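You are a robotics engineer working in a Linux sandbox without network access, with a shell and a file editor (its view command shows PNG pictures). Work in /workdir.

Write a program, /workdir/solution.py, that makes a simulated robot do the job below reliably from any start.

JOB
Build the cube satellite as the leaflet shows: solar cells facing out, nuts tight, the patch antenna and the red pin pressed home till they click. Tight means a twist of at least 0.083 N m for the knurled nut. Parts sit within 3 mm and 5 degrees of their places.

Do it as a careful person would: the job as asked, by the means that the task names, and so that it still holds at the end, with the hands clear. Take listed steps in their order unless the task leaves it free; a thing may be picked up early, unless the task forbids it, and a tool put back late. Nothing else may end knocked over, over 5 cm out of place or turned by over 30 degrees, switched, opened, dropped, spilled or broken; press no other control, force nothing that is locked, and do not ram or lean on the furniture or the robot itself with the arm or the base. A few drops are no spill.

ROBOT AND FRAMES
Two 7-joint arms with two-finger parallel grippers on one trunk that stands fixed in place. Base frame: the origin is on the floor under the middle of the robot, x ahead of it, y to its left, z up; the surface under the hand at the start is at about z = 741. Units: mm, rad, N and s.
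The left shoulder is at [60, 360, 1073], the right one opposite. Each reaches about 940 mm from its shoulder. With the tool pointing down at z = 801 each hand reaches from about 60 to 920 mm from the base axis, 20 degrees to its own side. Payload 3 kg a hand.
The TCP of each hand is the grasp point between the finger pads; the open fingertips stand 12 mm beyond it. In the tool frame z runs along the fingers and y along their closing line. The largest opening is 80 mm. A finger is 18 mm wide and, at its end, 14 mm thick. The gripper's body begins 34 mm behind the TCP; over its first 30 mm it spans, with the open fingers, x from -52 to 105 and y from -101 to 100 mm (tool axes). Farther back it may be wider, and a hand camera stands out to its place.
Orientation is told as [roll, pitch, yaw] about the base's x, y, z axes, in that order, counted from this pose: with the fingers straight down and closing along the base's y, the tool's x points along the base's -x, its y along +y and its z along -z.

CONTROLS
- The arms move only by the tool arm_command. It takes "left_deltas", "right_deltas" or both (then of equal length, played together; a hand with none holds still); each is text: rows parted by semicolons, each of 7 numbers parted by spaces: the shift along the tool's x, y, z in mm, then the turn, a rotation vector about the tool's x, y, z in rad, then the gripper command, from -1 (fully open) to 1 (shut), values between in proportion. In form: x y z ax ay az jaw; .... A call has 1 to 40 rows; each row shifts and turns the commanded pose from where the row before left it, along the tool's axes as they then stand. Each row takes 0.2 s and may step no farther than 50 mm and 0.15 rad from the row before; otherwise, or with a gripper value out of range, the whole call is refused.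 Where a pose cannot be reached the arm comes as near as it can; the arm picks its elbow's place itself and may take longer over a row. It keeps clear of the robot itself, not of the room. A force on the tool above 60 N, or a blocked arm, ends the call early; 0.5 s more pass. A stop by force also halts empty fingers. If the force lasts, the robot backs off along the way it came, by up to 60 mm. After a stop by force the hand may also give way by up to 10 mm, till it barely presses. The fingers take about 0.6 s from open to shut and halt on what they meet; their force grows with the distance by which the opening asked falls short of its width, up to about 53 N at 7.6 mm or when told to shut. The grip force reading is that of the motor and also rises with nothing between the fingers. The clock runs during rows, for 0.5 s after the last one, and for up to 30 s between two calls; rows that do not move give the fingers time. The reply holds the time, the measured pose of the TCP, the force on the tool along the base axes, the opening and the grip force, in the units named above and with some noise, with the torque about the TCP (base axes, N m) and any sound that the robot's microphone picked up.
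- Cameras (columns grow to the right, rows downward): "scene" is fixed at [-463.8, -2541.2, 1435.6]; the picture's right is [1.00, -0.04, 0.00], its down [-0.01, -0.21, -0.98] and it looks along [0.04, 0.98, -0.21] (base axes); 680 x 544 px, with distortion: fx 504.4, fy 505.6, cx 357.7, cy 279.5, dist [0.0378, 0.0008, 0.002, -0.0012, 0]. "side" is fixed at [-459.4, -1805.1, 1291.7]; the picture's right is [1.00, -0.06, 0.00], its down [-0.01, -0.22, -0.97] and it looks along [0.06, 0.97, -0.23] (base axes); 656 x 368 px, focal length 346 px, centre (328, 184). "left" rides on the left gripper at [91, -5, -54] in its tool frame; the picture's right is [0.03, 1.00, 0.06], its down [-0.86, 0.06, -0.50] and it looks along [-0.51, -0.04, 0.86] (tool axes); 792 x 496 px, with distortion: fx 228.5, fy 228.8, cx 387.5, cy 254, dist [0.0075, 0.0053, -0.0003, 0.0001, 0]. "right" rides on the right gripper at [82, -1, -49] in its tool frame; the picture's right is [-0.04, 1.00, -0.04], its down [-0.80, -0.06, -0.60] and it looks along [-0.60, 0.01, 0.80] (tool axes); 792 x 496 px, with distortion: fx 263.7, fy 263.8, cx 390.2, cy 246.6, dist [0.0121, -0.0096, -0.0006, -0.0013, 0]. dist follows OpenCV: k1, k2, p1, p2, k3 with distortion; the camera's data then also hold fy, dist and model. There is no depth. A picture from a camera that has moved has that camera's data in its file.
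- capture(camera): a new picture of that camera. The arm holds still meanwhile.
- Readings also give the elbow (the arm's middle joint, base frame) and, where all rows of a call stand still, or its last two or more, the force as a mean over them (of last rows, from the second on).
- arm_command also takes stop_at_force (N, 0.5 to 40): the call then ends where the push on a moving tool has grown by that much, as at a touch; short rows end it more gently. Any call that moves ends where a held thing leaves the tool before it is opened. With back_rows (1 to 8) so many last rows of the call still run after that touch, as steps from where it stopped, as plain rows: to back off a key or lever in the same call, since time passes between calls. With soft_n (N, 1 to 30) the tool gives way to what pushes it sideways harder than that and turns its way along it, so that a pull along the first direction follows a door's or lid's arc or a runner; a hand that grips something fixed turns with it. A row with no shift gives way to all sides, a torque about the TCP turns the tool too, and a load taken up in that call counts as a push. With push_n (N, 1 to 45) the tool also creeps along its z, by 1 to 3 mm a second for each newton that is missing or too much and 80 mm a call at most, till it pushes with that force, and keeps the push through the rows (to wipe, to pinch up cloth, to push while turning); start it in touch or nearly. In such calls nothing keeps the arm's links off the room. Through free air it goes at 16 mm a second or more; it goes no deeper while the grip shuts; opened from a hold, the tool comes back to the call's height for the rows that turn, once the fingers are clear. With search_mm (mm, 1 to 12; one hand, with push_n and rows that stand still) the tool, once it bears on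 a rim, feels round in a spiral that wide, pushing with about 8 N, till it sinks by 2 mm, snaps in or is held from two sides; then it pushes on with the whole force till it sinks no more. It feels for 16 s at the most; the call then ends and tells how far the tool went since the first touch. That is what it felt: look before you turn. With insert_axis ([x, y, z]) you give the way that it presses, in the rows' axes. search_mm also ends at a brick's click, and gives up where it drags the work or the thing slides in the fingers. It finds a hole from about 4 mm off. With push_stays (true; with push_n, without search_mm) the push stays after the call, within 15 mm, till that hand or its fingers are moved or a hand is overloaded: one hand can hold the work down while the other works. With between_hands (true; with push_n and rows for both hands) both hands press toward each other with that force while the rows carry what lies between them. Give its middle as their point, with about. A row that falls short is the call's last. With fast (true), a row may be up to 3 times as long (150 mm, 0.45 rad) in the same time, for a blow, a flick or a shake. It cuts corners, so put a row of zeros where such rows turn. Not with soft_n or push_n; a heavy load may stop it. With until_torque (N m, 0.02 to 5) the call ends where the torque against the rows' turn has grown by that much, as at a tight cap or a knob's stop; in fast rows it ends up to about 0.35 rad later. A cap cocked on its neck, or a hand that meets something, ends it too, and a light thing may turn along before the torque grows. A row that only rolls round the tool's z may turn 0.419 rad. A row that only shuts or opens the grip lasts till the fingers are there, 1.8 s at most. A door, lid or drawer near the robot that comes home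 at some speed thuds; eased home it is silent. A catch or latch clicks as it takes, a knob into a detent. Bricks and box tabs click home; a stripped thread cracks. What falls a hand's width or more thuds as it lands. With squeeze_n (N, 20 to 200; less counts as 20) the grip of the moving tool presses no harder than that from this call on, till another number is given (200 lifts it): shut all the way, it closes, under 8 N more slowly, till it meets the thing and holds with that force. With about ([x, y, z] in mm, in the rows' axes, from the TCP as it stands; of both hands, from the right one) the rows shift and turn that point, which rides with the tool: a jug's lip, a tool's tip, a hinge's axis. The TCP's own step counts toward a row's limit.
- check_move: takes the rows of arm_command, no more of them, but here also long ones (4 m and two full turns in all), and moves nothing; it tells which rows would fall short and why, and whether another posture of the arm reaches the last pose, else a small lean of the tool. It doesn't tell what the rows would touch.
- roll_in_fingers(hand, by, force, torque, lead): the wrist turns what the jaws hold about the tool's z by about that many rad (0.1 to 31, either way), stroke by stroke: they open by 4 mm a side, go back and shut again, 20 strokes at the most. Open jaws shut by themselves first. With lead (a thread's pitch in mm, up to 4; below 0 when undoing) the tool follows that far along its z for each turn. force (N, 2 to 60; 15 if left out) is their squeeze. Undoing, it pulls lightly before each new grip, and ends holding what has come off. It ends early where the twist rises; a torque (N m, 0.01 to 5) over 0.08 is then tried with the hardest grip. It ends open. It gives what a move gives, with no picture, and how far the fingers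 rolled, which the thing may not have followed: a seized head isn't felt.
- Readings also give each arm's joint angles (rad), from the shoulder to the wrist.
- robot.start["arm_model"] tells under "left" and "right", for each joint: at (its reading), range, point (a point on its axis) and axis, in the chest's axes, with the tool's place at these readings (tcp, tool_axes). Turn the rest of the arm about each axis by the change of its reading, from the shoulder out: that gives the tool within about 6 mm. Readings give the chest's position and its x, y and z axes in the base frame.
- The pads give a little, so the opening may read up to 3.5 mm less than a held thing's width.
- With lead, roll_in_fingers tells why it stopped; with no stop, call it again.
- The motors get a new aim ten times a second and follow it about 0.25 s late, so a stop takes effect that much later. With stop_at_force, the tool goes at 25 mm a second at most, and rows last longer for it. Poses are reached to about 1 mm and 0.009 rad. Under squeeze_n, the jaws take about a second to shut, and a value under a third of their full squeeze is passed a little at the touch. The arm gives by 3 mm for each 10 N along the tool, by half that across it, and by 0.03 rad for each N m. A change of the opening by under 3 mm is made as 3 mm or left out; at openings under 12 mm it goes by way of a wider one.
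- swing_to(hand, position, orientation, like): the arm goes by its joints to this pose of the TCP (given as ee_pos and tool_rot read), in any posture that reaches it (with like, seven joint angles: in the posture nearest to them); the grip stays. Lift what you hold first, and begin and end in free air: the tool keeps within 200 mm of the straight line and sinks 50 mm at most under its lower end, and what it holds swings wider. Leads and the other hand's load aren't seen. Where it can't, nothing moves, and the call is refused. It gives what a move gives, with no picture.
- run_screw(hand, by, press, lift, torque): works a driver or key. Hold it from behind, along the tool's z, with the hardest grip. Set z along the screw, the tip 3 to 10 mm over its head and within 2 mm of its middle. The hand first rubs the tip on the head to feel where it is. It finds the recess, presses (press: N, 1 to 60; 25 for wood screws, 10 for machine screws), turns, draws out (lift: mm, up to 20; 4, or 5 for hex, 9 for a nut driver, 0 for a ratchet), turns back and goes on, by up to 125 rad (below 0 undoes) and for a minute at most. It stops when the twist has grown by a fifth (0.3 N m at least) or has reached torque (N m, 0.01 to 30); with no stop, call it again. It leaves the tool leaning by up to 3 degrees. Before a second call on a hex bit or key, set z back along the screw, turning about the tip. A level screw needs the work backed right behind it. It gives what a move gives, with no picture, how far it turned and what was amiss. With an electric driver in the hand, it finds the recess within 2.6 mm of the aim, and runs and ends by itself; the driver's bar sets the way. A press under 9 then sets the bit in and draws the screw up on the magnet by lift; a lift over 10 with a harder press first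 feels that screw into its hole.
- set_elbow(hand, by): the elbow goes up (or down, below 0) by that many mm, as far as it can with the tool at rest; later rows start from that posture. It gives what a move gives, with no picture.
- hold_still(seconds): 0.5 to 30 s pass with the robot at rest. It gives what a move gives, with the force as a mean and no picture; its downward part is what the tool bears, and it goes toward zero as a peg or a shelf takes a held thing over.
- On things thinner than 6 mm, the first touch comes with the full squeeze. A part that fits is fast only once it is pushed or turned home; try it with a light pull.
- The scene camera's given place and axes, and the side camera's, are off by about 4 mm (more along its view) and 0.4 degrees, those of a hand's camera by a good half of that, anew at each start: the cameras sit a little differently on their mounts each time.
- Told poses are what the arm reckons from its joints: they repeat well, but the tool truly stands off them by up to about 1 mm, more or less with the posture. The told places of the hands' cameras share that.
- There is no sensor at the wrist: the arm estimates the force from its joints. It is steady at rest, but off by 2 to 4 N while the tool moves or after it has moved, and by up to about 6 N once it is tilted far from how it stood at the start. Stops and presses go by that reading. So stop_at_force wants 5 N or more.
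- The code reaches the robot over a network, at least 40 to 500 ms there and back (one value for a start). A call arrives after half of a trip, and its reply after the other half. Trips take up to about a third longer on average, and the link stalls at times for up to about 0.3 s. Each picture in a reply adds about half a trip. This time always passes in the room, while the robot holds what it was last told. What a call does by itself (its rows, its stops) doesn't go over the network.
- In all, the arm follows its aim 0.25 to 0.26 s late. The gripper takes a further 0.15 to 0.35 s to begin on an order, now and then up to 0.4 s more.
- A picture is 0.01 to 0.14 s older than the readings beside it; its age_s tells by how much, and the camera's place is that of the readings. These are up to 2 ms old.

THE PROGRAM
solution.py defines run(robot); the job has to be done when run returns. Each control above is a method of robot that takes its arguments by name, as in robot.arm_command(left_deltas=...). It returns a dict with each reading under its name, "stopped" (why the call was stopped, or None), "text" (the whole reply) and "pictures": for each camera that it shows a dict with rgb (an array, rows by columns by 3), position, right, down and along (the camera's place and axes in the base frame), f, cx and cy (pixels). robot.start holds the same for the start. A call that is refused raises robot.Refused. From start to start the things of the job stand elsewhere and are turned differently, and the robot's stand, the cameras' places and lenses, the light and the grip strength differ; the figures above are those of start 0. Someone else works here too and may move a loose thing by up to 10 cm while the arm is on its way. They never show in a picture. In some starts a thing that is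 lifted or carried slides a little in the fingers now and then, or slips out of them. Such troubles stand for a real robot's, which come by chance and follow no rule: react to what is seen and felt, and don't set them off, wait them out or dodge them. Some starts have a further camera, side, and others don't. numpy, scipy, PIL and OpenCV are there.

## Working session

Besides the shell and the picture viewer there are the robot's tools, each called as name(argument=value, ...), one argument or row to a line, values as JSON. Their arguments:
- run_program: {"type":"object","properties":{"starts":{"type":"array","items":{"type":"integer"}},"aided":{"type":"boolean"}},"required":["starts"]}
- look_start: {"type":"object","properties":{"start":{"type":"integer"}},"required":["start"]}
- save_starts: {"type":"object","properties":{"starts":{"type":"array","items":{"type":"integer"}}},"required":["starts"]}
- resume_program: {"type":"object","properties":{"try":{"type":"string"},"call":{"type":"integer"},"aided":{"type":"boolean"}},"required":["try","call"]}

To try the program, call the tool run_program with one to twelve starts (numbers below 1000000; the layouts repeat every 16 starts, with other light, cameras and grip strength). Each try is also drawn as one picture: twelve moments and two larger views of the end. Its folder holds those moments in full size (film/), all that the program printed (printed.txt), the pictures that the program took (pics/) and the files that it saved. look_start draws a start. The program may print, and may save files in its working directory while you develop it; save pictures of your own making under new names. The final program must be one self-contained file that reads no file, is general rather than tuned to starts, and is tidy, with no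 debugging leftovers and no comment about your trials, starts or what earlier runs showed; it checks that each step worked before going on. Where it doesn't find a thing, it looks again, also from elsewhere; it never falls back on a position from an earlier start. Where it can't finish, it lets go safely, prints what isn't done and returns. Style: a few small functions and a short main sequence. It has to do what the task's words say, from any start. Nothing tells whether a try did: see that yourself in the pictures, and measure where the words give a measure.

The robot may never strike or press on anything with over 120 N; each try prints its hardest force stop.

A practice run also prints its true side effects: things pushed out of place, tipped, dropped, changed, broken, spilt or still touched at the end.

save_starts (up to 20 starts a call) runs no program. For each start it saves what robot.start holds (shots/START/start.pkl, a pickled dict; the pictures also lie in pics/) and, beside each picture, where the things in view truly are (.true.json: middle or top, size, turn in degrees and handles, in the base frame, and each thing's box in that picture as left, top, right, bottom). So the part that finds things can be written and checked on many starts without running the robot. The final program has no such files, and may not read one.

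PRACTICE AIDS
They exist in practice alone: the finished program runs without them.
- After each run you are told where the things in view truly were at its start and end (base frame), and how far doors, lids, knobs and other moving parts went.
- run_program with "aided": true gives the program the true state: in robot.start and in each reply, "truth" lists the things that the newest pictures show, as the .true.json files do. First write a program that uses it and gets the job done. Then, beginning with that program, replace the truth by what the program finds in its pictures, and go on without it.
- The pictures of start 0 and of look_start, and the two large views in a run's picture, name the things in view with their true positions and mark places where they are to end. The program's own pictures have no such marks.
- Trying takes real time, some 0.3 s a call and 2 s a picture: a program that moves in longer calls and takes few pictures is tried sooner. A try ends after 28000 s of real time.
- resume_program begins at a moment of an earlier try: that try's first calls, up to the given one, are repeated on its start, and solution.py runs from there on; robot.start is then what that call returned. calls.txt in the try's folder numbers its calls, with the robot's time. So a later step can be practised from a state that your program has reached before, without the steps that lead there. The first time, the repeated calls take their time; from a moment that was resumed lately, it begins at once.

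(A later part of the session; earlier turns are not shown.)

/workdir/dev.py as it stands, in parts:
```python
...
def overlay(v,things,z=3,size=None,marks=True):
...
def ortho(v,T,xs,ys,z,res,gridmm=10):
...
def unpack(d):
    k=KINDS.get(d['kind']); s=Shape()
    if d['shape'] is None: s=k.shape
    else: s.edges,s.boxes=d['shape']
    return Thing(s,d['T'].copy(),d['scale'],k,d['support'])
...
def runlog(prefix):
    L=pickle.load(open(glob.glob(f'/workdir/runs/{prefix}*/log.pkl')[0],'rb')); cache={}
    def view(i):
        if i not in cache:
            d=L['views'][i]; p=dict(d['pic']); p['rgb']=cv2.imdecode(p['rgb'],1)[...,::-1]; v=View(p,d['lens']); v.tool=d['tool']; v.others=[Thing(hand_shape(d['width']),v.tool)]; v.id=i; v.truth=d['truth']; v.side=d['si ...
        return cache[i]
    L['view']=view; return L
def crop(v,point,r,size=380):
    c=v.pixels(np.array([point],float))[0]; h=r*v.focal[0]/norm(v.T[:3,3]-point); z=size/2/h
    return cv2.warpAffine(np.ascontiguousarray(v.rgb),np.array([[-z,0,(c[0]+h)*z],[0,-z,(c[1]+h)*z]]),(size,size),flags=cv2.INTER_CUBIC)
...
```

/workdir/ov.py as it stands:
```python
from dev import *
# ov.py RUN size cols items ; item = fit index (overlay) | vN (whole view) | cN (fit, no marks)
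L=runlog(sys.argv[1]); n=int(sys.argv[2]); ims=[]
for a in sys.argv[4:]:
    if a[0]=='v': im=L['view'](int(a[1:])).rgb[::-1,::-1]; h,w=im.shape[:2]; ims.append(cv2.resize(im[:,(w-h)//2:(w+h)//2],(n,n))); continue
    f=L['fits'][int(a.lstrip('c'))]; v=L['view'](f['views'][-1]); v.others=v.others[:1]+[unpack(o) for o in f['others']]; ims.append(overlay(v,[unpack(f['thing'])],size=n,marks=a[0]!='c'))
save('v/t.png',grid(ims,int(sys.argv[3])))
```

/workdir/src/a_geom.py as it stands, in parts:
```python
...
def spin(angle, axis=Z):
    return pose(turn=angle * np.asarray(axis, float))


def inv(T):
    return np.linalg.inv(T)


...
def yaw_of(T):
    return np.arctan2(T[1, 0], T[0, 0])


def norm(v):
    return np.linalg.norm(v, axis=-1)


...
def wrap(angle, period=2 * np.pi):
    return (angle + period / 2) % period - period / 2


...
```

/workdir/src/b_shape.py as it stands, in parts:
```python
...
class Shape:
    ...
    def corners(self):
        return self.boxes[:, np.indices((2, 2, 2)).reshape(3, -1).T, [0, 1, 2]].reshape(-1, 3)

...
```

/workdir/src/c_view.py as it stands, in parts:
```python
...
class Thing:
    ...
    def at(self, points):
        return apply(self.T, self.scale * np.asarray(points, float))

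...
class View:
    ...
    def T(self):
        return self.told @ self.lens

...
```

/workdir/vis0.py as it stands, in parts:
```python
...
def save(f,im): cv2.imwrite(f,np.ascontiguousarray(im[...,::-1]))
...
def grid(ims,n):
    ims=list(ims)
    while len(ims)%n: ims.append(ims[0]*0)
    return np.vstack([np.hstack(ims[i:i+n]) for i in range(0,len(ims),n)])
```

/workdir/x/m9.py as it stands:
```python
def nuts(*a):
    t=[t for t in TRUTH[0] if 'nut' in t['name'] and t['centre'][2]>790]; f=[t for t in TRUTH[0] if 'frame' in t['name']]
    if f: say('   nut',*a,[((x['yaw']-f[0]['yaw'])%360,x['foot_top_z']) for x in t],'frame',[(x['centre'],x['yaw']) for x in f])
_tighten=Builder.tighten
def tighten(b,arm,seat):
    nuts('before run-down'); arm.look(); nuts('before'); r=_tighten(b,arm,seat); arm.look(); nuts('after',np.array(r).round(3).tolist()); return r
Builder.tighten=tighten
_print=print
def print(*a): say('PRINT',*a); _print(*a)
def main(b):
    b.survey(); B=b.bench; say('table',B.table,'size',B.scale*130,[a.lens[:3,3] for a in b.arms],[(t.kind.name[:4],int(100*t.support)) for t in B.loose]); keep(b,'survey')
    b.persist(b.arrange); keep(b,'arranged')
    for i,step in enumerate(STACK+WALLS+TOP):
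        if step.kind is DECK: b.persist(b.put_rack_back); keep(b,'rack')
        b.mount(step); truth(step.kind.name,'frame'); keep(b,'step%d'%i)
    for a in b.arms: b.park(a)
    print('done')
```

run_program(
  starts=[32,33,34,35],
  aided=true,
)

```text
start 32: the program ran to its end; ended at 501 s after 189 calls; force stops 0; side effects: cube radio is still touched; picture: runs/026_start32/film.png
truly, at the start (base frame, mm): satellite frame middle [645.0, -115.0, 804.0], turned 92.0 degrees; battery board middle [829.0, 164.0, 759.0], turned -17.0 degrees; spacer bar middle [718.0, -255.0, 759.0], turned -68.0 degrees; spacer bar middle [726.0, -282.0, 759.0], turned -68.0 degrees; computer board middle [681.0, 295.0, 759.0], turned 168.0 degrees; spacer bar middle [732.0, -332.0, 759.0], turned 94.0 degrees; spacer bar middle [703.0, -382.0, 759.0], turned 117.0 degrees; radio board middle [675.0, 128.0, 753.0], turned 116.0 degrees; antenna deck middle [812.0, 284.0, 769.0], turned 80.0 degrees; solar panel middle [818.0, -104.0, 792.0], turned -99.0 degrees; solar panel middle [852.0, -110.0, 792.0], turned -99.0 degrees; solar panel middle [886.0, -115.0, 792.0], turned -99.0 degrees; solar panel middle [919.0, -121.0, 792.0], turned -99.0 degrees; knurled nut middle [654.0, -253.0, 754.0], turned -36.0 degrees; knurled nut middle [642.0, -310.0, 754.0], turned 131.0 degrees; knurled nut middle [663.0, -342.0, 754.0], turned -165.0 degrees
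truly, at the end (base frame, mm): satellite frame middle [631.0, -90.0, 804.0], turned 91.0 degrees; battery board middle [630.0, -90.0, 777.0], turned 91.0 degrees; spacer bar middle [632.0, -122.0, 808.0], turned -89.0 degrees; computer board middle [631.0, -90.0, 806.0], turned 91.0 degrees; spacer bar middle [627.0, -58.0, 808.0], turned 91.0 degrees; spacer bar middle [631.0, -122.0, 778.0], turned 91.0 degrees; radio board middle [419.0, 479.0, 1062.0], turned -90.0 degrees; antenna deck middle [812.0, 284.0, 769.0], turned 80.0 degrees; solar panel middle [773.0, -78.0, 792.0], turned -158.0 degrees; solar panel middle [787.0, -111.0, 792.0], turned -158.0 degrees; solar panel middle [800.0, -143.0, 792.0], turned -158.0 degrees; solar panel middle [813.0, -173.0, 792.0], turned -158.0 degrees; knurled nut middle [654.0, -253.0, 754.0], turned -36.0 degrees; knurled nut middle [642.0, -310.0, 754.0], turned 131.0 degrees; knurled nut middle [663.0, -342.0, 754.0], turned -165.0 degrees; knurled nut middle [665.0, -373.0, 754.0], turned -54.0 degrees
Looking again, as the arm did not get to its goal
Looking again, as the arm did not get to its goal
^^^^^^^^^^^^^^^^^^^^^^^^^^^^^^^^^^^^^^^^^^^^^^^^^^^^^^^^^^^^^^^^^^^
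  File "solution.py", line 1166, in travel
    arm.settle(goal)
    ~~~~~~~~~~^^^^^^
  File "solution.py", line 616, in settle
    raise Trouble("the arm did not get to its goal")
<run_path>.Trouble: the arm did not get to its goal

start 33: the program ran to its end; ended at 660 s after 255 calls; force stops 0; side effects: none; picture: runs/026_start33/film.png
truly, at the start (base frame, mm): satellite frame middle [641.0, 29.0, 812.0], turned -172.0 degrees; battery board middle [814.0, 366.0, 768.0], turned 49.0 degrees; spacer bar middle [734.0, -138.0, 767.0], turned -72.0 degrees; spacer bar middle [743.0, -183.0, 767.0], turned -98.0 degrees; computer board middle [777.0, 506.0, 768.0], turned -169.0 degrees; spacer bar middle [782.0, -231.0, 767.0], turned 111.0 degrees; spacer bar middle [769.0, -269.0, 767.0], turned 128.0 degrees; radio board middle [700.0, 311.0, 761.0], turned -114.0 degrees; antenna deck middle [670.0, 446.0, 777.0], turned -69.0 degrees; solar panel middle [798.0, 31.0, 800.0], turned -86.0 degrees; solar panel middle [832.0, 33.0, 800.0], turned -86.0 degrees; solar panel middle [866.0, 35.0, 800.0], turned -86.0 degrees; solar panel middle [901.0, 37.0, 800.0], turned -86.0 degrees; knurled nut middle [680.0, -147.0, 761.0], turned -99.0 degrees; knurled nut middle [670.0, -204.0, 761.0], turned -104.0 degrees; knurled nut middle [704.0, -237.0, 761.0], turned 151.0 degrees
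truly, at the end (base frame, mm): satellite frame middle [619.0, 117.0, 812.0], turned -173.0 degrees; battery board middle [619.0, 118.0, 785.0], turned -172.0 degrees; spacer bar middle [651.0, 122.0, 786.0], turned 7.0 degrees; computer board middle [619.0, 117.0, 815.0], turned -172.0 degrees; spacer bar middle [758.0, -259.0, 758.0], turned 30.0 degrees; radio board middle [620.0, 118.0, 836.0], turned -173.0 degrees; antenna deck middle [670.0, 446.0, 777.0], turned -69.0 degrees; solar panel middle [614.0, 163.0, 812.0], turned -172.0 degrees; solar panel middle [573.0, 112.0, 812.0], turned -83.0 degrees; solar panel middle [625.0, 72.0, 812.0], turned 7.0 degrees; solar panel middle [829.0, 109.0, 800.0], turned -39.0 degrees; knurled nut middle [680.0, -147.0, 761.0], turned -99.0 degrees; knurled nut middle [670.0, -204.0, 761.0], turned -104.0 degrees; knurled nut middle [704.0, -237.0, 761.0], turned 151.0 degrees; knurled nut middle [713.0, -291.0, 761.0], turned 24.0 degrees; patch antenna middle [645.0, -255.0, 759.0], turned -68.0 degrees
Looking again, as the rack is not where it was expected
Looking again, as there is no solar panel to be taken
Looking again, as there is no solar panel to be taken
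Looking again, as there is no solar panel to be taken
ile "solution.py", line 1385, in fetch
    self.relocate(regrip(bench, self.arms, step))
                  ~~~~~~^^^^^^^^^^^^^^^^^^^^^^^^
  File "solution.py", line 1043, in regrip
    raise Trouble(f"there is no {step.kind.name} to be taken")
<run_path>.Trouble: there is no solar panel to be taken

start 34: the program ran to its end; ended at 620 s after 241 calls; force stops 0; side effects: none; picture: runs/026_start34/film.png
truly, at the start (base frame, mm): satellite frame middle [837.0, 9.0, 797.0], turned -30.0 degrees; battery board middle [873.0, 294.0, 754.0], turned -13.0 degrees; spacer bar middle [809.0, -275.0, 753.0], turned 68.0 degrees; spacer bar middle [810.0, -304.0, 753.0], turned -116.0 degrees; computer board middle [857.0, 419.0, 754.0], turned -151.0 degrees; spacer bar middle [815.0, -338.0, 753.0], turned -109.0 degrees; spacer bar middle [800.0, -401.0, 753.0], turned -147.0 degrees; radio board middle [770.0, 246.0, 747.0], turned 104.0 degrees; antenna deck middle [741.0, 400.0, 763.0], turned 93.0 degrees; solar panel middle [707.0, -152.0, 785.0], turned -100.0 degrees; solar panel middle [740.0, -158.0, 785.0], turned -100.0 degrees; solar panel middle [773.0, -164.0, 785.0], turned -100.0 degrees; solar panel middle [806.0, -169.0, 785.0], turned -100.0 degrees; knurled nut middle [749.0, -239.0, 748.0], turned 167.0 degrees; knurled nut middle [711.0, -315.0, 748.0], turned -73.0 degrees; knurled nut middle [736.0, -338.0, 748.0], turned 24.0 degrees
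truly, at the end (base frame, mm): satellite frame middle [680.0, 21.0, 797.0], turned -1.0 degrees; battery board middle [680.0, 22.0, 771.0], turned 0.0 degrees; spacer bar middle [648.0, 22.0, 801.0], turned 180.0 degrees; spacer bar middle [711.0, 25.0, 772.0], turned 179.0 degrees; computer board middle [680.0, 22.0, 799.0], turned -1.0 degrees; spacer bar middle [711.0, 25.0, 801.0], turned -1.0 degrees; spacer bar middle [648.0, 21.0, 772.0], turned -1.0 degrees; radio board middle [679.0, 21.0, 822.0], turned -1.0 degrees; antenna deck middle [741.0, 400.0, 763.0], turned 93.0 degrees; solar panel middle [680.0, -24.0, 797.0], turned 0.0 degrees; solar panel middle [680.0, 67.0, 797.0], turned 179.0 degrees; solar panel middle [635.0, 21.0, 797.0], turned -91.0 degrees; solar panel middle [725.0, 21.0, 797.0], turned 89.0 degrees; knurled nut middle [749.0, -239.0, 748.0], turned 167.0 degrees; knurled nut middle [711.0, -315.0, 748.0], turned -73.0 degrees; knurled nut middle [736.0, -338.0, 748.0], turned 24.0 degrees
Looking again, as the fingers met something at the rack
Looking again, as the rack cannot be slid as planned
Looking again, as the rack cannot be slid as planned
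t_rack_back
    self.relocate(drag_to(self.bench, self.arms, self.rack_home))
    ~~~~~~~~~~~~~^^^^^^^^^^^^^^^^^^^^^^^^^^^^^^^^^^^^^^^^^^^^^^^^
  File "solution.py", line 1260, in relocate
    raise Trouble("the rack cannot be slid as planned")
<run_path>.Trouble: the rack cannot be slid as planned

start 35: the program ran to its end; ended at 903 s after 321 calls; force stops 18, the hardest at 77 N; side effects: cube panel3 is still touched; picture: runs/026_start35/film.png
truly, at the start (base frame, mm): satellite frame middle [782.0, 80.0, 809.0], turned -107.0 degrees; battery board middle [788.0, -414.0, 765.0], turned -172.0 degrees; spacer bar middle [792.0, 275.0, 765.0], turned 147.0 degrees; spacer bar middle [755.0, 303.0, 765.0], turned -180.0 degrees; computer board middle [789.0, -287.0, 765.0], turned 130.0 degrees; spacer bar middle [713.0, 297.0, 765.0], turned -21.0 degrees; spacer bar middle [659.0, 287.0, 765.0], turned -180.0 degrees; radio board middle [646.0, -399.0, 759.0], turned -42.0 degrees; antenna deck middle [668.0, -274.0, 775.0], turned -93.0 degrees; solar panel middle [732.0, -65.0, 797.0], turned -101.0 degrees; solar panel middle [765.0, -72.0, 797.0], turned -101.0 degrees; solar panel middle [798.0, -79.0, 797.0], turned -101.0 degrees; solar panel middle [831.0, -85.0, 797.0], turned -101.0 degrees; knurled nut middle [800.0, 349.0, 760.0], turned 58.0 degrees; knurled nut middle [753.0, 365.0, 760.0], turned -104.0 degrees; knurled nut middle [700.0, 354.0, 760.0], turned -12.0 degrees
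truly, at the end (base frame, mm): satellite frame middle [650.0, 80.0, 809.0], turned -91.0 degrees; battery board middle [651.0, 79.0, 782.0], turned -91.0 degrees; spacer bar middle [651.0, 111.0, 812.0], turned -91.0 degrees; spacer bar middle [654.0, 48.0, 784.0], turned 89.0 degrees; computer board middle [650.0, 79.0, 811.0], turned -91.0 degrees; spacer bar middle [651.0, 111.0, 784.0], turned 89.0 degrees; spacer bar middle [654.0, 48.0, 812.0], turned 89.0 degrees; radio board middle [651.0, 79.0, 834.0], turned -91.0 degrees; antenna deck middle [668.0, -274.0, 775.0], turned -93.0 degrees; solar panel middle [605.0, 81.0, 809.0], turned -91.0 degrees; solar panel middle [650.0, 35.0, 809.0], turned -1.0 degrees; solar panel middle [651.0, 124.0, 809.0], turned 179.0 degrees; solar panel middle [812.0, -150.0, 797.0], turned -125.0 degrees; knurled nut middle [800.0, 349.0, 760.0], turned 58.0 degrees; knurled nut middle [754.0, 365.0, 760.0], turned -104.0 degrees; knurled nut middle [700.0, 354.0, 760.0], turned -12.0 degrees
Looking again, as the fingers met something at the rack
Looking again, as the fingers met something at the rack
Looking again, as there is no way to bring the spacer bar to a better place
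Looking again, as there is no solar panel to be taken
Looking again, as the arm did not get to its goal
Looking again, as the arm did not get to its goal
Looking again, as the arm did not get to its goal
@ grip.tool)
    ~~~~~~~~~~~^^^^^^^^^^^^^^^^^^^^^^^^^^^^^^^^^^^^^^^
  File "solution.py", line 1166, in travel
    arm.settle(goal)
    ~~~~~~~~~~^^^^^^
  File "solution.py", line 616, in settle
    raise Trouble("the arm did not get to its goal")
<run_path>.Trouble: the arm did not get to its goal
```

```bash
cd /workdir; cat > tr.sh <<'EOF'
#!/bin/bash
# tr.sh run before [maxcount] : context before each trouble
grep -m ${3:-3} -B $2 "^PRINT" runs/$1*/log.txt | grep -v "^#[0-9]* view" | sed -e "s/ arm_//; s/{'stop_at_force': \([0-9]*\)}/sf\1/; s/ Tz [-0-9.]*//; s/stopped in row/row/" | tr -s ' ' | cut -c1-${4:-190}
EOF
chmod +x tr.sh; ./tr.sh 026_start32 12 2; echo; ./tr.sh 026_start34 9 1; echo; ./tr.sh 026_start35 6 2
```

```text
 fit 58 follow frame [41] sup 0.20 at [637.84 -84.34 741.88] 76.1 moved [ 7.76 -6.14 -0.01] [ 0. 0. -0.45]
 fit 59 follow frame [41] sup 0.20 at [634.15 -86.57 741.88] 81.3 moved [ 4.44 -3.48 -0. ] [-0. 0. -0.21]
 fit 60 follow frame [41] sup 0.24 at [632.4 -88.88 741.88] 86.6 moved [ 1.71 -2.24 -0. ] [0. 0. 0.07]
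 fit 61 follow frame [41] sup 0.50 at [631.1 -90.16 741.85] 90.9 moved [ 0.26 -1.05 -0.04] [ 0. 0. -0.57]
 fit 62 follow frame [41] sup 0.25 at [631.94 -90.96 741.88] 95.9 moved [-0.73 -1.81 -0.01] [ 0. -0. -0.63]
 fit 63 follow frame [41] sup 0.18 at [636.48 -91.15 741.88] 101.0 moved [-1.97 -6.15 -0.01] [ 0. -0. -0.51]
 fit 64 follow frame [41] sup 0.14 at [ 636.31 -104.23 741.88] 107.4 moved [-14.99 -2.08 -0. ] [ 0. -0. 0.9]
 fit 65 follow frame [41] sup 0.17 at [633.27 -93.21 741.88] 111.2 moved [-3.75 -1.97 -0. ] [ 0. -0. -0.33]
#157 l [629.4 -91.9 890.9] F [-0.1 1.9 5.2] w 35.7 65.9 
#158 l [629.5 -91.5 890.7] F [-0.7 0.8 7.9] w 35.7 65.6 
#159 l [629.6 -91.5 890.6] F [ 0.1 2.9 11. ] w 35.7 66.2 
#160 l [629.7 -91.6 890.7] F [-0.9 2. 15.7] w 35.7 66.2 
PRINT Looking again, as the arm did not get to its goal
--
 fit 70 follow frame [46] sup 0.18 at [638.27 -83.34 741.74] 75.7 moved [ 8.27 -5.25 -0.01] [ 0. 0. -0.2]
 fit 71 follow frame [46] sup 0.17 at [634.15 -85.92 741.75] 81.0 moved [ 4.58 -2.29 0. ] [-0. 0. 0.09]
 fit 72 follow frame [46] sup 0.22 at [631.69 -88.85 741.74] 86.1 moved [ 1.26 -0.44 -0.01] [ 0. -0. 0.27]
 fit 73 follow frame [46] sup 0.46 at [630.9 -89.66 741.71] 91.2 moved [ 0.41 0.26 -0.04] [0. 0. 0.34]
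 fit 74 follow frame [46] sup 0.24 at [631.7 -90.65 741.74] 95.6 moved [-0.62 -0.47 -0.01] [ 0. 0. -0.3]
 fit 75 follow frame [46] sup 0.21 at [634.13 -92. 741.74] 100.6 moved [-2.45 -2.55 -0.01] [ 0. 0. -0.23]
 fit 76 follow frame [46] sup 0.17 at [633.08 -91.19 741.75] 106.2 moved [-1.6 -1.54 -0. ] [-0. 0. 0.28]
 fit 77 follow frame [46] sup 0.17 at [633.02 -91.51 741.75] 110.9 moved [-2. -1.22 0. ] [ 0. -0. 0.06]
#173 l [627.5 -90.8 890.6] F [0.5 1. 4.2] w 35.7 65.9 
#174 l [628. -91.1 890.7] F [0.7 2.3 7.8] w 35.7 66.0 
#175 l [627.8 -91.3 890.5] F [ 1.3 0.6 10.4] w 35.7 65.7 
#176 l [627.9 -91.2 890.5] F [ 1.5 1.1 13.7] w 35.7 66.0 
PRINT Looking again, as the arm did not get to its goal

 true solar panel [635.0, 21.0, 797.0] -91.0 0 [752.0, 842.0]
 true solar panel [725.0, 21.0, 797.0] 89.0 0 [752.0, 842.0]
=== STATE step10 call 207 t 360.0 492.4 real 486
#208 r [ 639.8 -150.9 801.7] F [-0.6 1. 0.9] w 46.9 0.2 
 fit 102 follow rack [53] sup 0.59 at [ 710.74 -148.06 734.54] -88.0 moved [-0.48 -1.17 -0.02] [ 0. -0. 0.58]
 fit 103 follow rack [53] sup 0.56 at [ 710.53 -148.15 734.54] -88.0 moved [-0.4 -1.38 -0.02] [-0. -0. 0.52]
#210 r [ 638.3 -151.1 782.3] F [-0.3 -0.2 1.3] w 25.1 0.2 
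#211 r sf10 [ 638.8 -151.7 770.8] F [-0.7 1.2 1.8] w 25.1 0.1 row 1 (right hand): FORCE
PRINT Looking again, as the fingers met something at the rack

#44 r [690.2 -58.1 818. ] F [-1.1 0.8 -0.9] w 47.0 0.0 
 fit 8 follow rack [18] sup 0.79 at [761.76 -70.88 747.26] -101.2 moved [-1.19 0.41 0.02] [-0. 0. 0.36]
 fit 9 follow rack [18] sup 0.79 at [761.76 -70.87 747.26] -101.2 moved [-1.19 0.41 0.02] [-0. 0. 0.36]
#46 r [691.2 -56.7 797.6] F [-1.6 -0.4 -1. ] w 25.0 0.0 
#47 r sf10 [691.8 -56.8 777.3] F [-0.4 2.4 -0.7] w 25.0 0.0 row 2 (right hand): FORCE
PRINT Looking again, as the fingers met something at the rack
--
 fit 10 follow rack [23] sup 0.79 at [761.95 -70.73 747.24] -101.2 moved [-1.8 0.04 -0.01] [-0. -0. 0.79]
 fit 11 follow rack [23] sup 0.79 at [761.95 -70.74 747.24] -101.2 moved [-1.79 0.04 -0.01] [-0. -0. 0.78]
#60 r [690.2 -56.8 797.3] F [-1.1 0.4 -0.1] w 25.0 0.0 
#61 r [691.6 -56.2 797.5] F [-1.1 0.1 -0.6] w 25.0 0.0 
#62 r sf10 [691.5 -56.3 776.9] F [-1.4 1.8 -0.1] w 25.0 0.0 row 2 (right hand): FORCE
PRINT Looking again, as the fingers met something at the rack
```

```bash
cd /workdir && export OMP_NUM_THREADS=1; cat > sec.sh <<'EOF'
#!/bin/bash
# sec.sh run from to : log between call numbers
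sed -n "/^#$2 /,/^#$3 /p" runs/$1*/log.txt | sed -e "s/ arm_//; s/{'stop_at_force': \([0-9]*\)}/sf\1/; s/ Tz [-0-9.]*//; s/stopped in row/row/" | tr -s ' ' | awk '/fit/{n++; if(n>3) next} !/fit/{n=0} {print}' | cut -c1-${4:-190}
EOF
chmod +x sec.sh; ./sec.sh 026_start32 148 157; grep -A3 "mount spacer" runs/026_start32/log.txt | tr -s ' ' | cut -c1-150 | tail -4; python3 ov.py 026_start32 420 3 v41 53 55
```

```text
#148 view 39 right
 fit 51 mount spacer bar [39] sup 0.68 at [625.92 -58.22 796.26] 91.0 moved [ 0.08 -0.62 2.38] [ 0.13 0.02 -0.5 ]
 true satellite frame [631.0, -90.0, 804.0] 91.0 0 [741.0, 866.0]
 true spacer bar [627.0, -58.0, 778.0] -88.0 0 [765.0, 792.0]
 true spacer bar [632.0, -122.0, 808.0] -89.0 0 [794.0, 821.0]
 true spacer bar [627.0, -58.0, 808.0] 91.0 0 [794.0, 821.0]
 true spacer bar [631.0, -122.0, 778.0] 90.0 0 [765.0, 792.0]
=== STATE step5 call 148 t 320.9 372.9 real 324
#149 r [ 419.8 -480. 1079.8] F [ 1.7 -0.9 1. ] w 80.1 0.0 
#150 l [675.8 127.5 808. ] F [ 0.6 -1. -0.7] w 66.8 0.0 
#151 view 40 left
 fit 52 follow radio board [40] sup 0.76 at [675.47 128.05 745.45] 116.0 moved [ 0.44 -0.17 -0.23] [-0. 0. -0.1]
 fit 53 follow radio board [40] sup 0.77 at [675.48 128.06 745.45] 116.0 moved [ 0.45 -0.19 -0.22] [-0. 0. -0.12]
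#152 l [675.1 128.2 787.4] F [ 0.6 -1. 0.7] w 45.1 0.0 
#153 l sf10 [675. 128.2 762.8] F [ 0.8 -0.1 0.5] w 45.1 0.0 
#154 l {'squeeze_n': 200} [675. 127.9 763.2] F [0.7 0.1 0.5] w 36.0 66.5 
#155 l [629.2 -90.8 904.6] F [0.3 0.3 0.1] w 35.7 66.2 
#156 view 41 left
 fit 54 inspect radio board [41] sup 0.16 at [631.07 -89.83 887.4 ] 92.5 moved [ 1.21 -1.53 -0.2 ] [ 0.02 -0.03 0.98]
 fit 55 follow frame [41] sup 0.43 at [630.46 -90.37 741.81] 91.4 moved [ 0.07 -0.4 -0.07] [ 0. -0. -0.15]
 fit 56 follow frame [41] sup 0.50 at [631.13 -90.2 741.79] 91.0 moved [ 0.22 -1.08 -0.1 ] [ 0. 0. -0.49]
#157 l [629.4 -91.9 890.9] F [-0.1 1.9 5.2] w 35.7 65.9 
 fit 51 mount spacer bar [39] sup 0.68 at [625.92 -58.22 796.26] 91.0 moved [ 0.08 -0.62 2.38] [ 0.13 0.02 -0.5 ]
 true satellite frame [631.0, -90.0, 804.0] 91.0 0 [741.0, 866.0]
 true spacer bar [627.0, -58.0, 778.0] -88.0 0 [765.0, 792.0]
 true spacer bar [632.0, -122.0, 808.0] -89.0 0 [794.0, 821.0]
```

View /workdir/v/t.png

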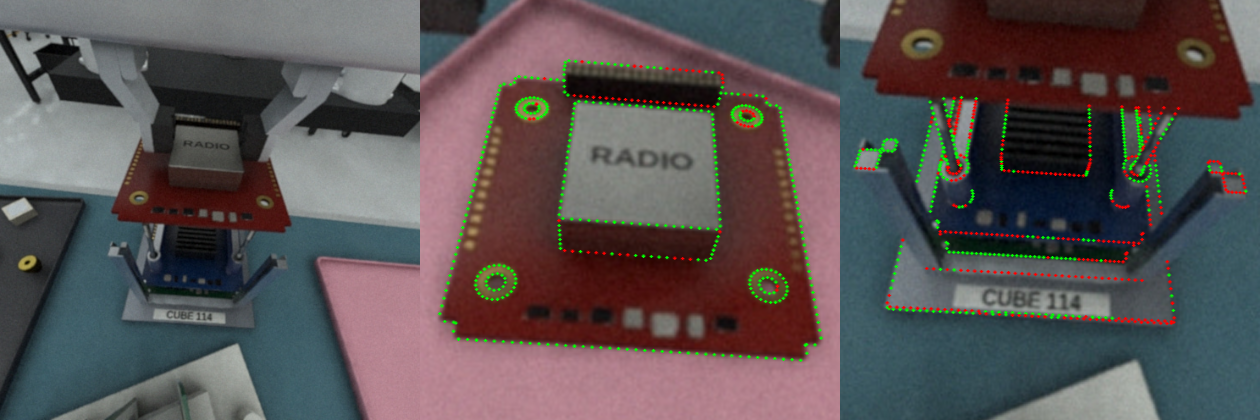

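```bash
cd /workdir && export OMP_NUM_THREADS=1; cat > w3.py <<'EOF'
from dev import *
# in-hand pose vs truth for all inspect fits
for r in sys.argv[1:]:
  for f_ in sorted(glob.glob('runs/%s*/log.pkl'%r)):
    L=runlog(f_.split('/')[1]); print(f_)
    for i,f in enumerate(L['fits']):
        if f['who']!='inspect': continue
        d=L['views'][f['views'][0]]; g=unpack(f['given']); key={'red pin':'pin'}.get(g.kind.name,g.kind.name)
        tr=[t for t in d['truth'] or [] if key in t['name'] and norm(np.array(t['centre'][:2])-g.T[:2,3])<30 and abs(t['centre'][2]-g.at(g.shape.corners)[:,2].mean())<30]
        c=g.at((g.shape.corners.min(0)+g.shape.corners.max(0))/2)
        if f['thing']['support']<.5 or tr and(norm(tr[0]['centre']-c)>2.2 or tr[0]['tilt']>2):
            print(' ',i,g.kind.name,'call',d['call'],'sup %.2f'%f['thing']['support'],'w',d['width'],*((((tr[0]['centre']-c)@d['tool'][:3,:3]).round(1),'tilt',tr[0]['tilt'],'dyaw',round(np.degrees(wrap(np.radians(tr[0]['yaw'])-yaw_of(g.T),np.pi))),tr[0]['foot_top_z']) if tr else ()))
EOF
python3 w3.py 026
```

```text
runs/026_start32/log.pkl
  18 battery board call 74 sup 0.47 w 4.2 [-0.  -1.   0.8] tilt 1 dyaw 0 [886.0, 916.0]
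  48 spacer bar call 142 sup 0.54 w 4.5 [ 0.4 -0.5  2.3] tilt 0 dyaw 0 [884.0, 912.0]
  54 radio board call 156 sup 0.16 w 35.7 [-0.5 -0.1  7.2] tilt 2 dyaw 0 [879.0, 898.0]
  66 radio board call 172 sup 0.18 w 35.7 [-2.2  1.6  6.3] tilt 1 dyaw -1 [879.0, 897.0]
runs/026_start33/log.pkl
  18 battery board call 74 sup 0.22 w 4.8 [-0.7  1.   5.7] tilt 2 dyaw 0 [889.0, 920.0]
  42 spacer bar call 130 sup 0.19 w 0.0
  54 radio board call 157 sup 0.34 w 36.6 [-0.   0.   2.6] tilt 1 dyaw 0 [892.0, 910.0]
  68 solar panel call 183 sup 0.55 w 1.0 [2.1 0.  1.2] tilt 0 dyaw 0 [888.0, 981.0]
runs/026_start34/log.pkl
  14 battery board call 62 sup 0.25 w 4.3 [2.4 1.  7.4] tilt 5 dyaw 1 [866.0, 903.0]
  20 spacer bar call 76 sup 0.30 w 4.6 [ 0.8 -0.5  2.7] tilt 0 dyaw 0 [875.0, 902.0]
  32 computer board call 103 sup 0.49 w 34.0 [ 0.1  0.5 -2.1] tilt 0 dyaw 0 [878.0, 906.0]
runs/026_start35/log.pkl
  114 solar panel call 263 sup 0.44 w 0.0
```

```bash
cd /workdir && export OMP_NUM_THREADS=1; ./sec.sh 026_start33 124 138 330; echo; ./sec.sh 026_start35 254 272 330
```

```text
#124 view 34 right
 fit 40 follow spacer bar [34] sup 0.92 at [ 769.75 -269.61 753.62] 127.6 moved [-0.82 0.35 0. ] [-0. -0. 0.09]
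 fit 41 follow spacer bar [34] sup 0.92 at [ 769.75 -269.61 753.62] 127.6 moved [-0.82 0.35 0. ] [-0. -0. 0.09]
#125 r [ 770.2 -270. 800.6] F [0.5 0.2 1.5] w 14.1 0.1 
#126 r sf10 [ 770.1 -270.2 775.7] F [-0.3 0.5 1.8] w 14.1 0.1 
#127 r {'squeeze_n': 200} [ 770. -270.2 775.6] F [-0.2 0.5 1.8] w 5.3 36.1 
#128 r [ 756.5 -227.9 932.2] F [0. 0.1 1.3] w 0.0 26.9 row 7 (right hand): the held thing left the tool; the commanded pose is now the measured one
#129 r [650.5 123.2 917.9] F [-0.3 0.4 0. ] w 0.0 27.8 
#130 view 35 right
 fit 42 inspect spacer bar [35] sup 0.19 at [650.12 122.92 895.97] -172.8 moved [ 0.33 0.06 -0.01] [-0.01 0.01 -0.22]
 fit 43 follow frame [35] sup 0.63 at [619.41 118.52 749.74] -172.0 moved [-0.56 0.23 -0.03] [-0. 0. 0.41]
 fit 44 follow frame [35] sup 0.62 at [619.48 118.52 749.75] -172.0 moved [-0.63 0.25 -0.03] [-0. 0. 0.37]
#131 r [652.1 123. 902.2] F [-0.9 0.5 2.1] w 0.0 27.3 
#132 r sf12 [652.5 123.4 844.8] F [0.1 0.3 2.6] w 0.0 28.4 
#133 r [652.5 123.5 844.9] F [-0.3 -0.2 2.2] w 13.9 0.0 
#134 r [652.4 122.6 894.5] F [-0.1 0.2 1. ] w 13.9 0.0 
#135 r [652.3 122.6 894.4] F [-0.2 0.2 1.3] w 80.1 0.1 
#136 view 36 right
 fit 45 mount spacer bar [36] sup 0.41 at [657.23 122.51 797.39] -171.8 moved [-5.51 1.33 -4.74] [-0.18 -0.74 0.16]
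 true satellite frame [619.0, 118.0, 812.0] -172.0 0 [749.0, 875.0]
 true spacer bar [587.0, 111.0, 786.0] 8.0 0 [773.0, 800.0]
 true spacer bar [651.0, 123.0, 786.0] 8.0 0 [773.0, 800.0]
 true spacer bar [782.0, -231.0, 767.0] 111.0 0 [753.0, 780.0]
 true spacer bar [759.0, -260.0, 758.0] 61.0 90 [753.0, 763.0]
=== STATE step4 call 136 t 293.1 315.9 real 295
#137 r [ 782.4 -231.1 820.5] F [0.6 0.5 1.5] w 35.5 0.0 
#138 view 37 right

#254 view 70 right
#255 r [688.5 -66.3 899. ] F [ 0.8 -1.2 -0.4] w 80.0 0.1 
#256 view 71 right
 fit 106 follow rack [71] sup 0.92 at [ 741.19 -104.94 747.2 ] 55.2 moved [ 1.81 0.03 -0.11] [-0. 0. 0.94]
 fit 107 follow rack [71] sup 0.92 at [ 741.19 -104.94 747.2 ] 55.2 moved [ 1.81 0.03 -0.11] [-0. 0. 0.94]
 fit 108 next_panel solar panel [71] sup 0.07 at [682.64 -66.32 751.62] 55.2 moved [-0.21 -0.01 0. ] [-0.02 0. -0. ]
#257 r [ 419.6 -480. 1079.2] F [-1.5 0.5 -0.6] w 80.0 0.1 
#258 l [682.6 -62.4 885.8] F [ 0.6 1.2 -0.7] w 31.7 0.1 
#259 l [682.9 -62.6 866.2] F [1.2 1.7 0.5] w 12.8 0.0 
#260 l sf10 [682.7 -62.7 841.7] F [1. 0.7 1.6] w 12.8 0.0 
#261 l {'squeeze_n': 200} [682.7 -62.7 841.7] F [0.9 0.8 1.7] w 0.0 25.0 
#262 l [695.7 78.7 973.2] F [1.5 0.1 1.1] w 0.0 25.4 
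#263 view 72 left
 fit 114 inspect solar panel [72] sup 0.44 at [696.92 78.47 882.81] 89.6 moved [ 0.05 -1.19 0. ] [-0.06 0. 0.34]
 fit 115 follow frame [72] sup 0.70 at [650.79 79.4 747.03] -91.0 moved [-0.44 0.77 -0.05] [-0. -0. -0.21]
 fit 116 follow frame [72] sup 0.72 at [650.94 79.42 747.06] -91.0 moved [-0.47 0.92 -0.02] [-0. -0. -0.25]
#264 l [696.1 79.2 957.2] F [1.3 0.2 0.3] w 0.0 24.9 
#265 l sf12 [696.1 79.3 851.6] F [0.2 0.1 1.9] w 0.0 25.0 
#266 l [696. 79.2 851.7] F [0.2 0. 1.8] w 12.2 0.1 
#267 l [695.6 79.2 901.9] F [ 1.6 0. -1.2] w 12.2 0.1 
#268 l [695.7 79.3 901.7] F [ 1.8 -0.1 -1.1] w 80.0 0.0 
#269 view 73 left
 fit 117 mount solar panel [73] sup 0.60 at [697.09 78.6 762.63] 89.5 moved [ 0.01 -0.91 0.1 ] [ 0.05 -0. 0.53]
 true satellite frame [650.0, 80.0, 809.0] -91.0 0 [747.0, 870.0]
 true solar panel [605.0, 81.0, 809.0] -91.0 0 [764.0, 854.0]
 true solar panel [650.0, 35.0, 809.0] -1.0 0 [764.0, 854.0]
 true solar panel [651.0, 124.0, 809.0] 179.0 0 [764.0, 854.0]
 true solar panel [798.0, -145.0, 797.0] -125.0 1 [752.0, 842.0]
=== STATE step10 call 269 t 710.2 685.7 real 723
#270 l [ 420.1 479.8 1079.9] F [ 1.4 -0.2 -0.4] w 80.0 0.0 
#271 r [ 805.9 -147.6 852.8] F [-4.8 -6.6 56.1] w 48.0 3.0 
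#272 r [ 808.3 -147. 853.8] F [-2.7 0.9 6.5] w 47.4 0.4 stops so far: 1, the hardest at 73 N | row 2 (right hand): the force on the tool passed its limit at 73 N (the readings are from after the stop); the commanded pose is now the measured one
```

```bash
cd /workdir && export OMP_NUM_THREADS=1; cat > w4.py <<'EOF'
from dev import *
ims=[]
for r,i in(('026_start34',103),('026_start35',9),('026_start32',9)):
    L=runlog(r); f=L['fits'][i]; v=L['view'](f['views'][-1]); t=unpack(f['thing']); print((inv(t.T)@v.tool).round(2)[:3])
    ims+=[overlay(v,[t],size=430)]
    ims+=[crop(v,t.at([0,-70,12]),45,430)]
save('v/t.png',grid(ims[::2]+ims[1::2],3))
EOF
python3 w4.py; ./sec.sh 026_start35 73 88; grep -n -B9 -m1 "^PRINT" runs/026_start33/log.txt | tr -s ' ' | cut -c1-150 | tail -5
```

```text
[[  1.    -0.01  -0.     0.23]
 [ -0.01  -1.     0.   -70.73]
 [ -0.    -0.    -1.    68.01]]
[[ -0.35   0.87  -0.35   0.94]
 [  0.62   0.5    0.61 -72.09]
 [  0.71  -0.    -0.71  70.61]]
[[  0.01  -1.    -0.     0.9 ]
 [ -0.95  -0.01   0.31 -72.12]
 [ -0.31  -0.    -0.95  70.38]]
#73 r [691.4 -57. 817. ] F [ 0. -0.6 -1. ] w 47.0 0.0 
#74 view 28 right
 fit 12 follow rack [28] sup 0.78 at [763.19 -72.27 747.22] -101.0 moved [-0.04 1.23 0.06] [-0. 0. 0.33]
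 fit 13 follow rack [28] sup 0.77 at [763.35 -72.26 747.21] -101.0 moved [-0.08 1.39 0.06] [-0. -0. 0.36]
#75 r [692.6 -58.8 796.8] F [ 0.7 -0.8 -0.7] w 25.0 0.0 
#76 r sf10 [692.8 -58.6 772.2] F [-0.2 -0.2 0.9] w 25.0 0.2 
#77 r {'squeeze_n': 200} [692.7 -58.7 772.3] F [-0.2 -0.4 1. ] w 17.0 32.3 
#78 r [683.5 -64.4 772.4] F [ 0.7 0.3 -0.4] w 17.0 31.9 
#79 r [683.5 -64.4 772.4] F [0.7 1.2 0.2] w 25.0 0.0 
#80 r [683.2 -64.6 822.3] F [-0.2 -0.6 -0.2] w 25.0 0.1 
#81 r [683.2 -64.5 822.2] F [-0.1 -0.4 -0.3] w 80.0 0.1 
#82 view 29 right
 fit 14 follow rack [29] sup 0.75 at [ 741.89 -105.87 747.21] -124.9 moved [-0.04 -0.17 -0.02] [0. 0. 0.39]
 fit 15 follow rack [29] sup 0.76 at [ 741.88 -105.86 747.21] -124.9 moved [-0.05 -0.18 -0.02] [0. 0. 0.4]
#83 r [ 419.3 -480. 1079.8] F [ 0.6 0. -1.9] w 80.0 0.0 
#84 l [794.1 111.9 909.9] F [1. 0.6 0. ] w 79.7 0.1 
#85 view 30 left
 fit 16 follow frame [30] sup 0.78 at [816.79 118.57 747.61] -76.9 moved [-0.8 0.84 -0.03] [-0. 0. -0.21]
 fit 17 follow frame [30] sup 0.78 at [816.78 118.6 747.63] -76.9 moved [-0.83 0.84 -0.01] [ 0. 0. -0.25]
#86 l [794.6 113.2 889.3] F [ 1.5 -0.4 0.9] w 74.9 0.1 
#87 l sf10 [794.6 113.1 864.3] F [ 1.5 -0.1 1.4] w 74.9 0.1 
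#88 l {'squeeze_n': 200} [794.5 113.2 864.4] F [1.3 0.4 0. ] w 66.9 31.4 
258-#164 l arm_ [755.7 41.2 908.1] F [0.1 0.2 0.5] Tz -0.02 w 80.1 0.1 
259-#165 view 43 left
260- fit 58 follow rack [43] sup 0.28 at [772.42 62.16 749.64] -27.9 moved [ 1.25 -0.94 -0.01] [ 0. -0. -1.76]
261- fit 59 follow rack [43] sup 0.37 at [770.25 63.01 749.64] -26.2 moved [-1.08 -1.12 -0.01] [ 0. 0. -0.05]
262:PRINT Looking again, as the rack is not where it was expected
```

View /workdir/v/t.png

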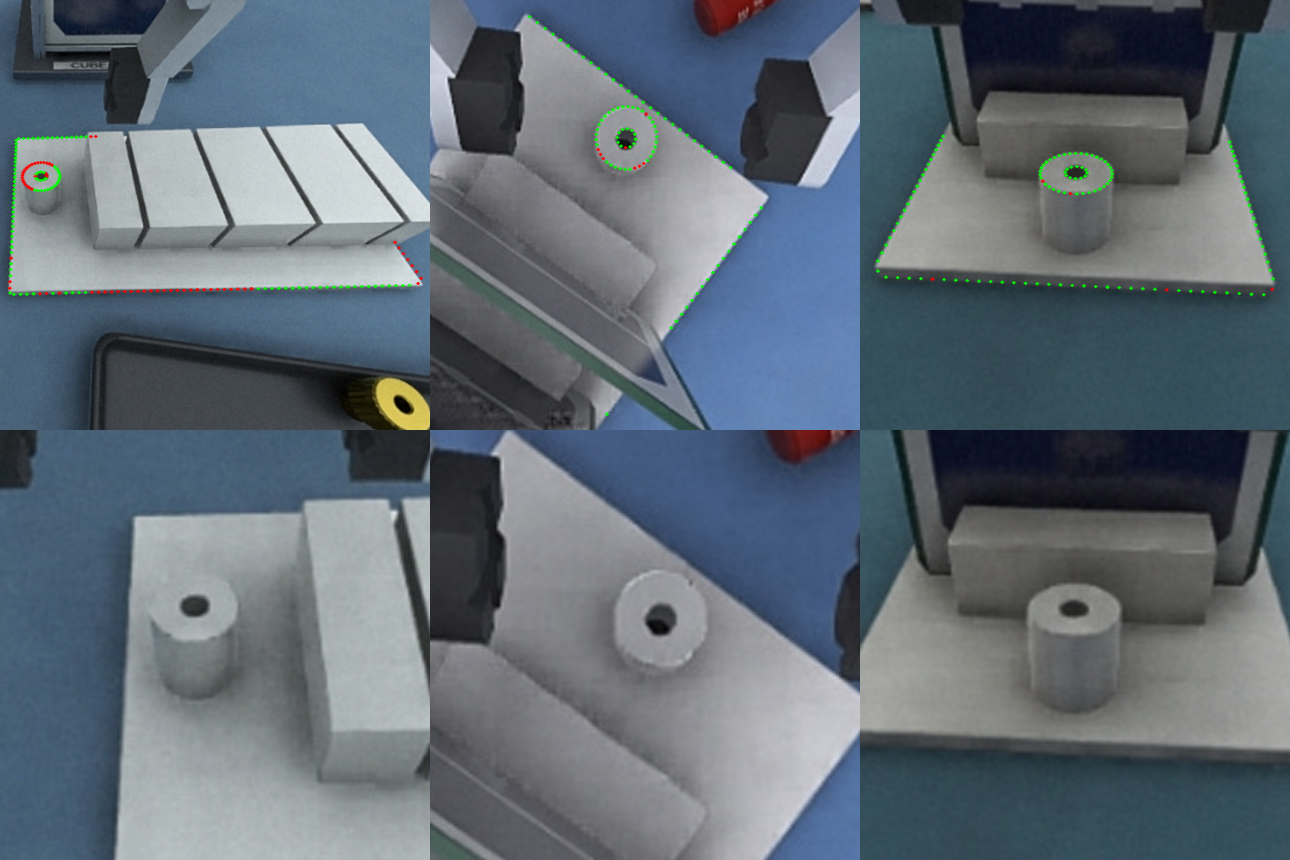

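```bash
cd /workdir && export OMP_NUM_THREADS=1; cat bundle.py | head -50; cat > w4.py <<'EOF'
from dev import *
L=runlog('026_start34'); f=L['fits'][103]; v=L['view'](f['views'][-1]); t=unpack(f['thing'])
S=t.T@np.diag([t.scale]*3+[1])@spin(np.pi/2)
save('v/t.png',grid([ortho(v,S,(-100,110),(-60,60),z,3) for z in (4.3,24.3)],2))
EOF
python3 w4.py
```

```text
from dev import *
def bundle(fn,P,sets,iters=8,reach=2,psig=.7,verbose=True):
    """sets: list of dict(thing,views,spread,lens_spread,others)"""
    names=list(P); p=np.array([P[k] for k in names],float); p0=p.copy()
    for s in sets:
        s.setdefault('T0',s['thing'].T.copy()); s.setdefault('s0',s['thing'].scale); s.setdefault('L0',s['views'][0].lens.copy())
    for it in range(iters):
        S=fn(**dict(zip(names,p))); dS=[]
        for i in range(len(p)):
            for h in(1e-3,-1e-3):
                q=p.copy(); q[i]+=h; e=fn(**dict(zip(names,q))).edges
                if len(e)==len(S.edges): dS.append((e-S.edges)/h); break
        dS=np.array(dS); Hp=np.eye(len(p))/psig**2*30; gp=-(p-p0)/psig**2*30; back=[]; sup=[]
        for s in sets:
            t=s['thing']; t.shape=S; L=s['views'][0].lens
            sig=np.r_[s['spread'],np.repeat(s.get('lens_spread') or(1e-6,1e-6),3)]; dl=inv(s['L0'])@L
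            st=np.r_[t.T[:3,3]-s['T0'][:3,3],turn_of(t.T@inv(s['T0'])),t.scale/s['s0']-1,dl[:3,3],turn_of(dl)]
            n=13+len(p); H=np.zeros((n,n)); g=np.zeros(n); H[:13,:13]=np.diag(sig**-2.); g[:13]=-st/sig**2
            for v in s['views']:
                e=S.edges; sight=t.local(v.T[:3,3])-e[:,:3]; out=unit(np.cross(e[:,3:6],sight)); pts=e[:,:3]+e[:,9:]*out
                keep=(e[:,6:9]*sight).sum(1)>=0; keep[keep]=v.sees(t.at(pts[keep]),[t,*s.get('others',[])])
                idx=np.flatnonzero(keep)
                if len(idx)<3: continue
                W=t.at(pts[idx]); uv=v.pixels(W); al=v.pixels(t.at(pts[idx]+e[idx,3:6]))-uv; k=norm(al)>.15
                idx,W,uv,nr=idx[k],W[k],uv[k],unit(al[k])[:,::-1]*[1,-1]
                o,w=v.edges_near(uv,nr,reach); J=edge_jacobian(v,t,W,nr)
                dp=(dS[:,idx,:3]+dS[:,idx,9:]*out[idx])@t.T[:3,:3].T*t.scale
                J=np.c_[J,(dp*J[:,:3]).sum(-1).T]; sup.append((w*(abs(o)<.5)).mean()); w=w/(1+(o/(.3*reach))**2)**2/.6**2
                H+=J.T@(J*w[:,None]); g+=J.T@(w*o)
            A=np.linalg.inv(H[:13,:13]); B=H[:13,13:]; Hp+=H[13:,13:]-B.T@A@B; gp+=g[13:]-B.T@A@g[:13]; back.append((A,B,g[:13]))
        d=np.linalg.solve(Hp,gp); p+=d
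        for s,(A,B,g) in zip(sets,back):
            x=A@(g-B@d); t=s['thing']; t.T=shift(*(t.T[:3,3]+x[:3]))@pose(turn=x[3:6])@shift(*-t.T[:3,3])@t.T; t.scale*=1+x[6]
            if s.get('lens_spread'): s['views'][0].lens[:]=s['views'][0].lens@pose(x[7:10],x[10:])
        if verbose and(it in(0,iters//2,iters-1)): print(it,'%.3f'%np.mean(sup),' '.join('%s=%.2f'%a for a in zip(names,p)))
    return dict(zip(names,p))
```

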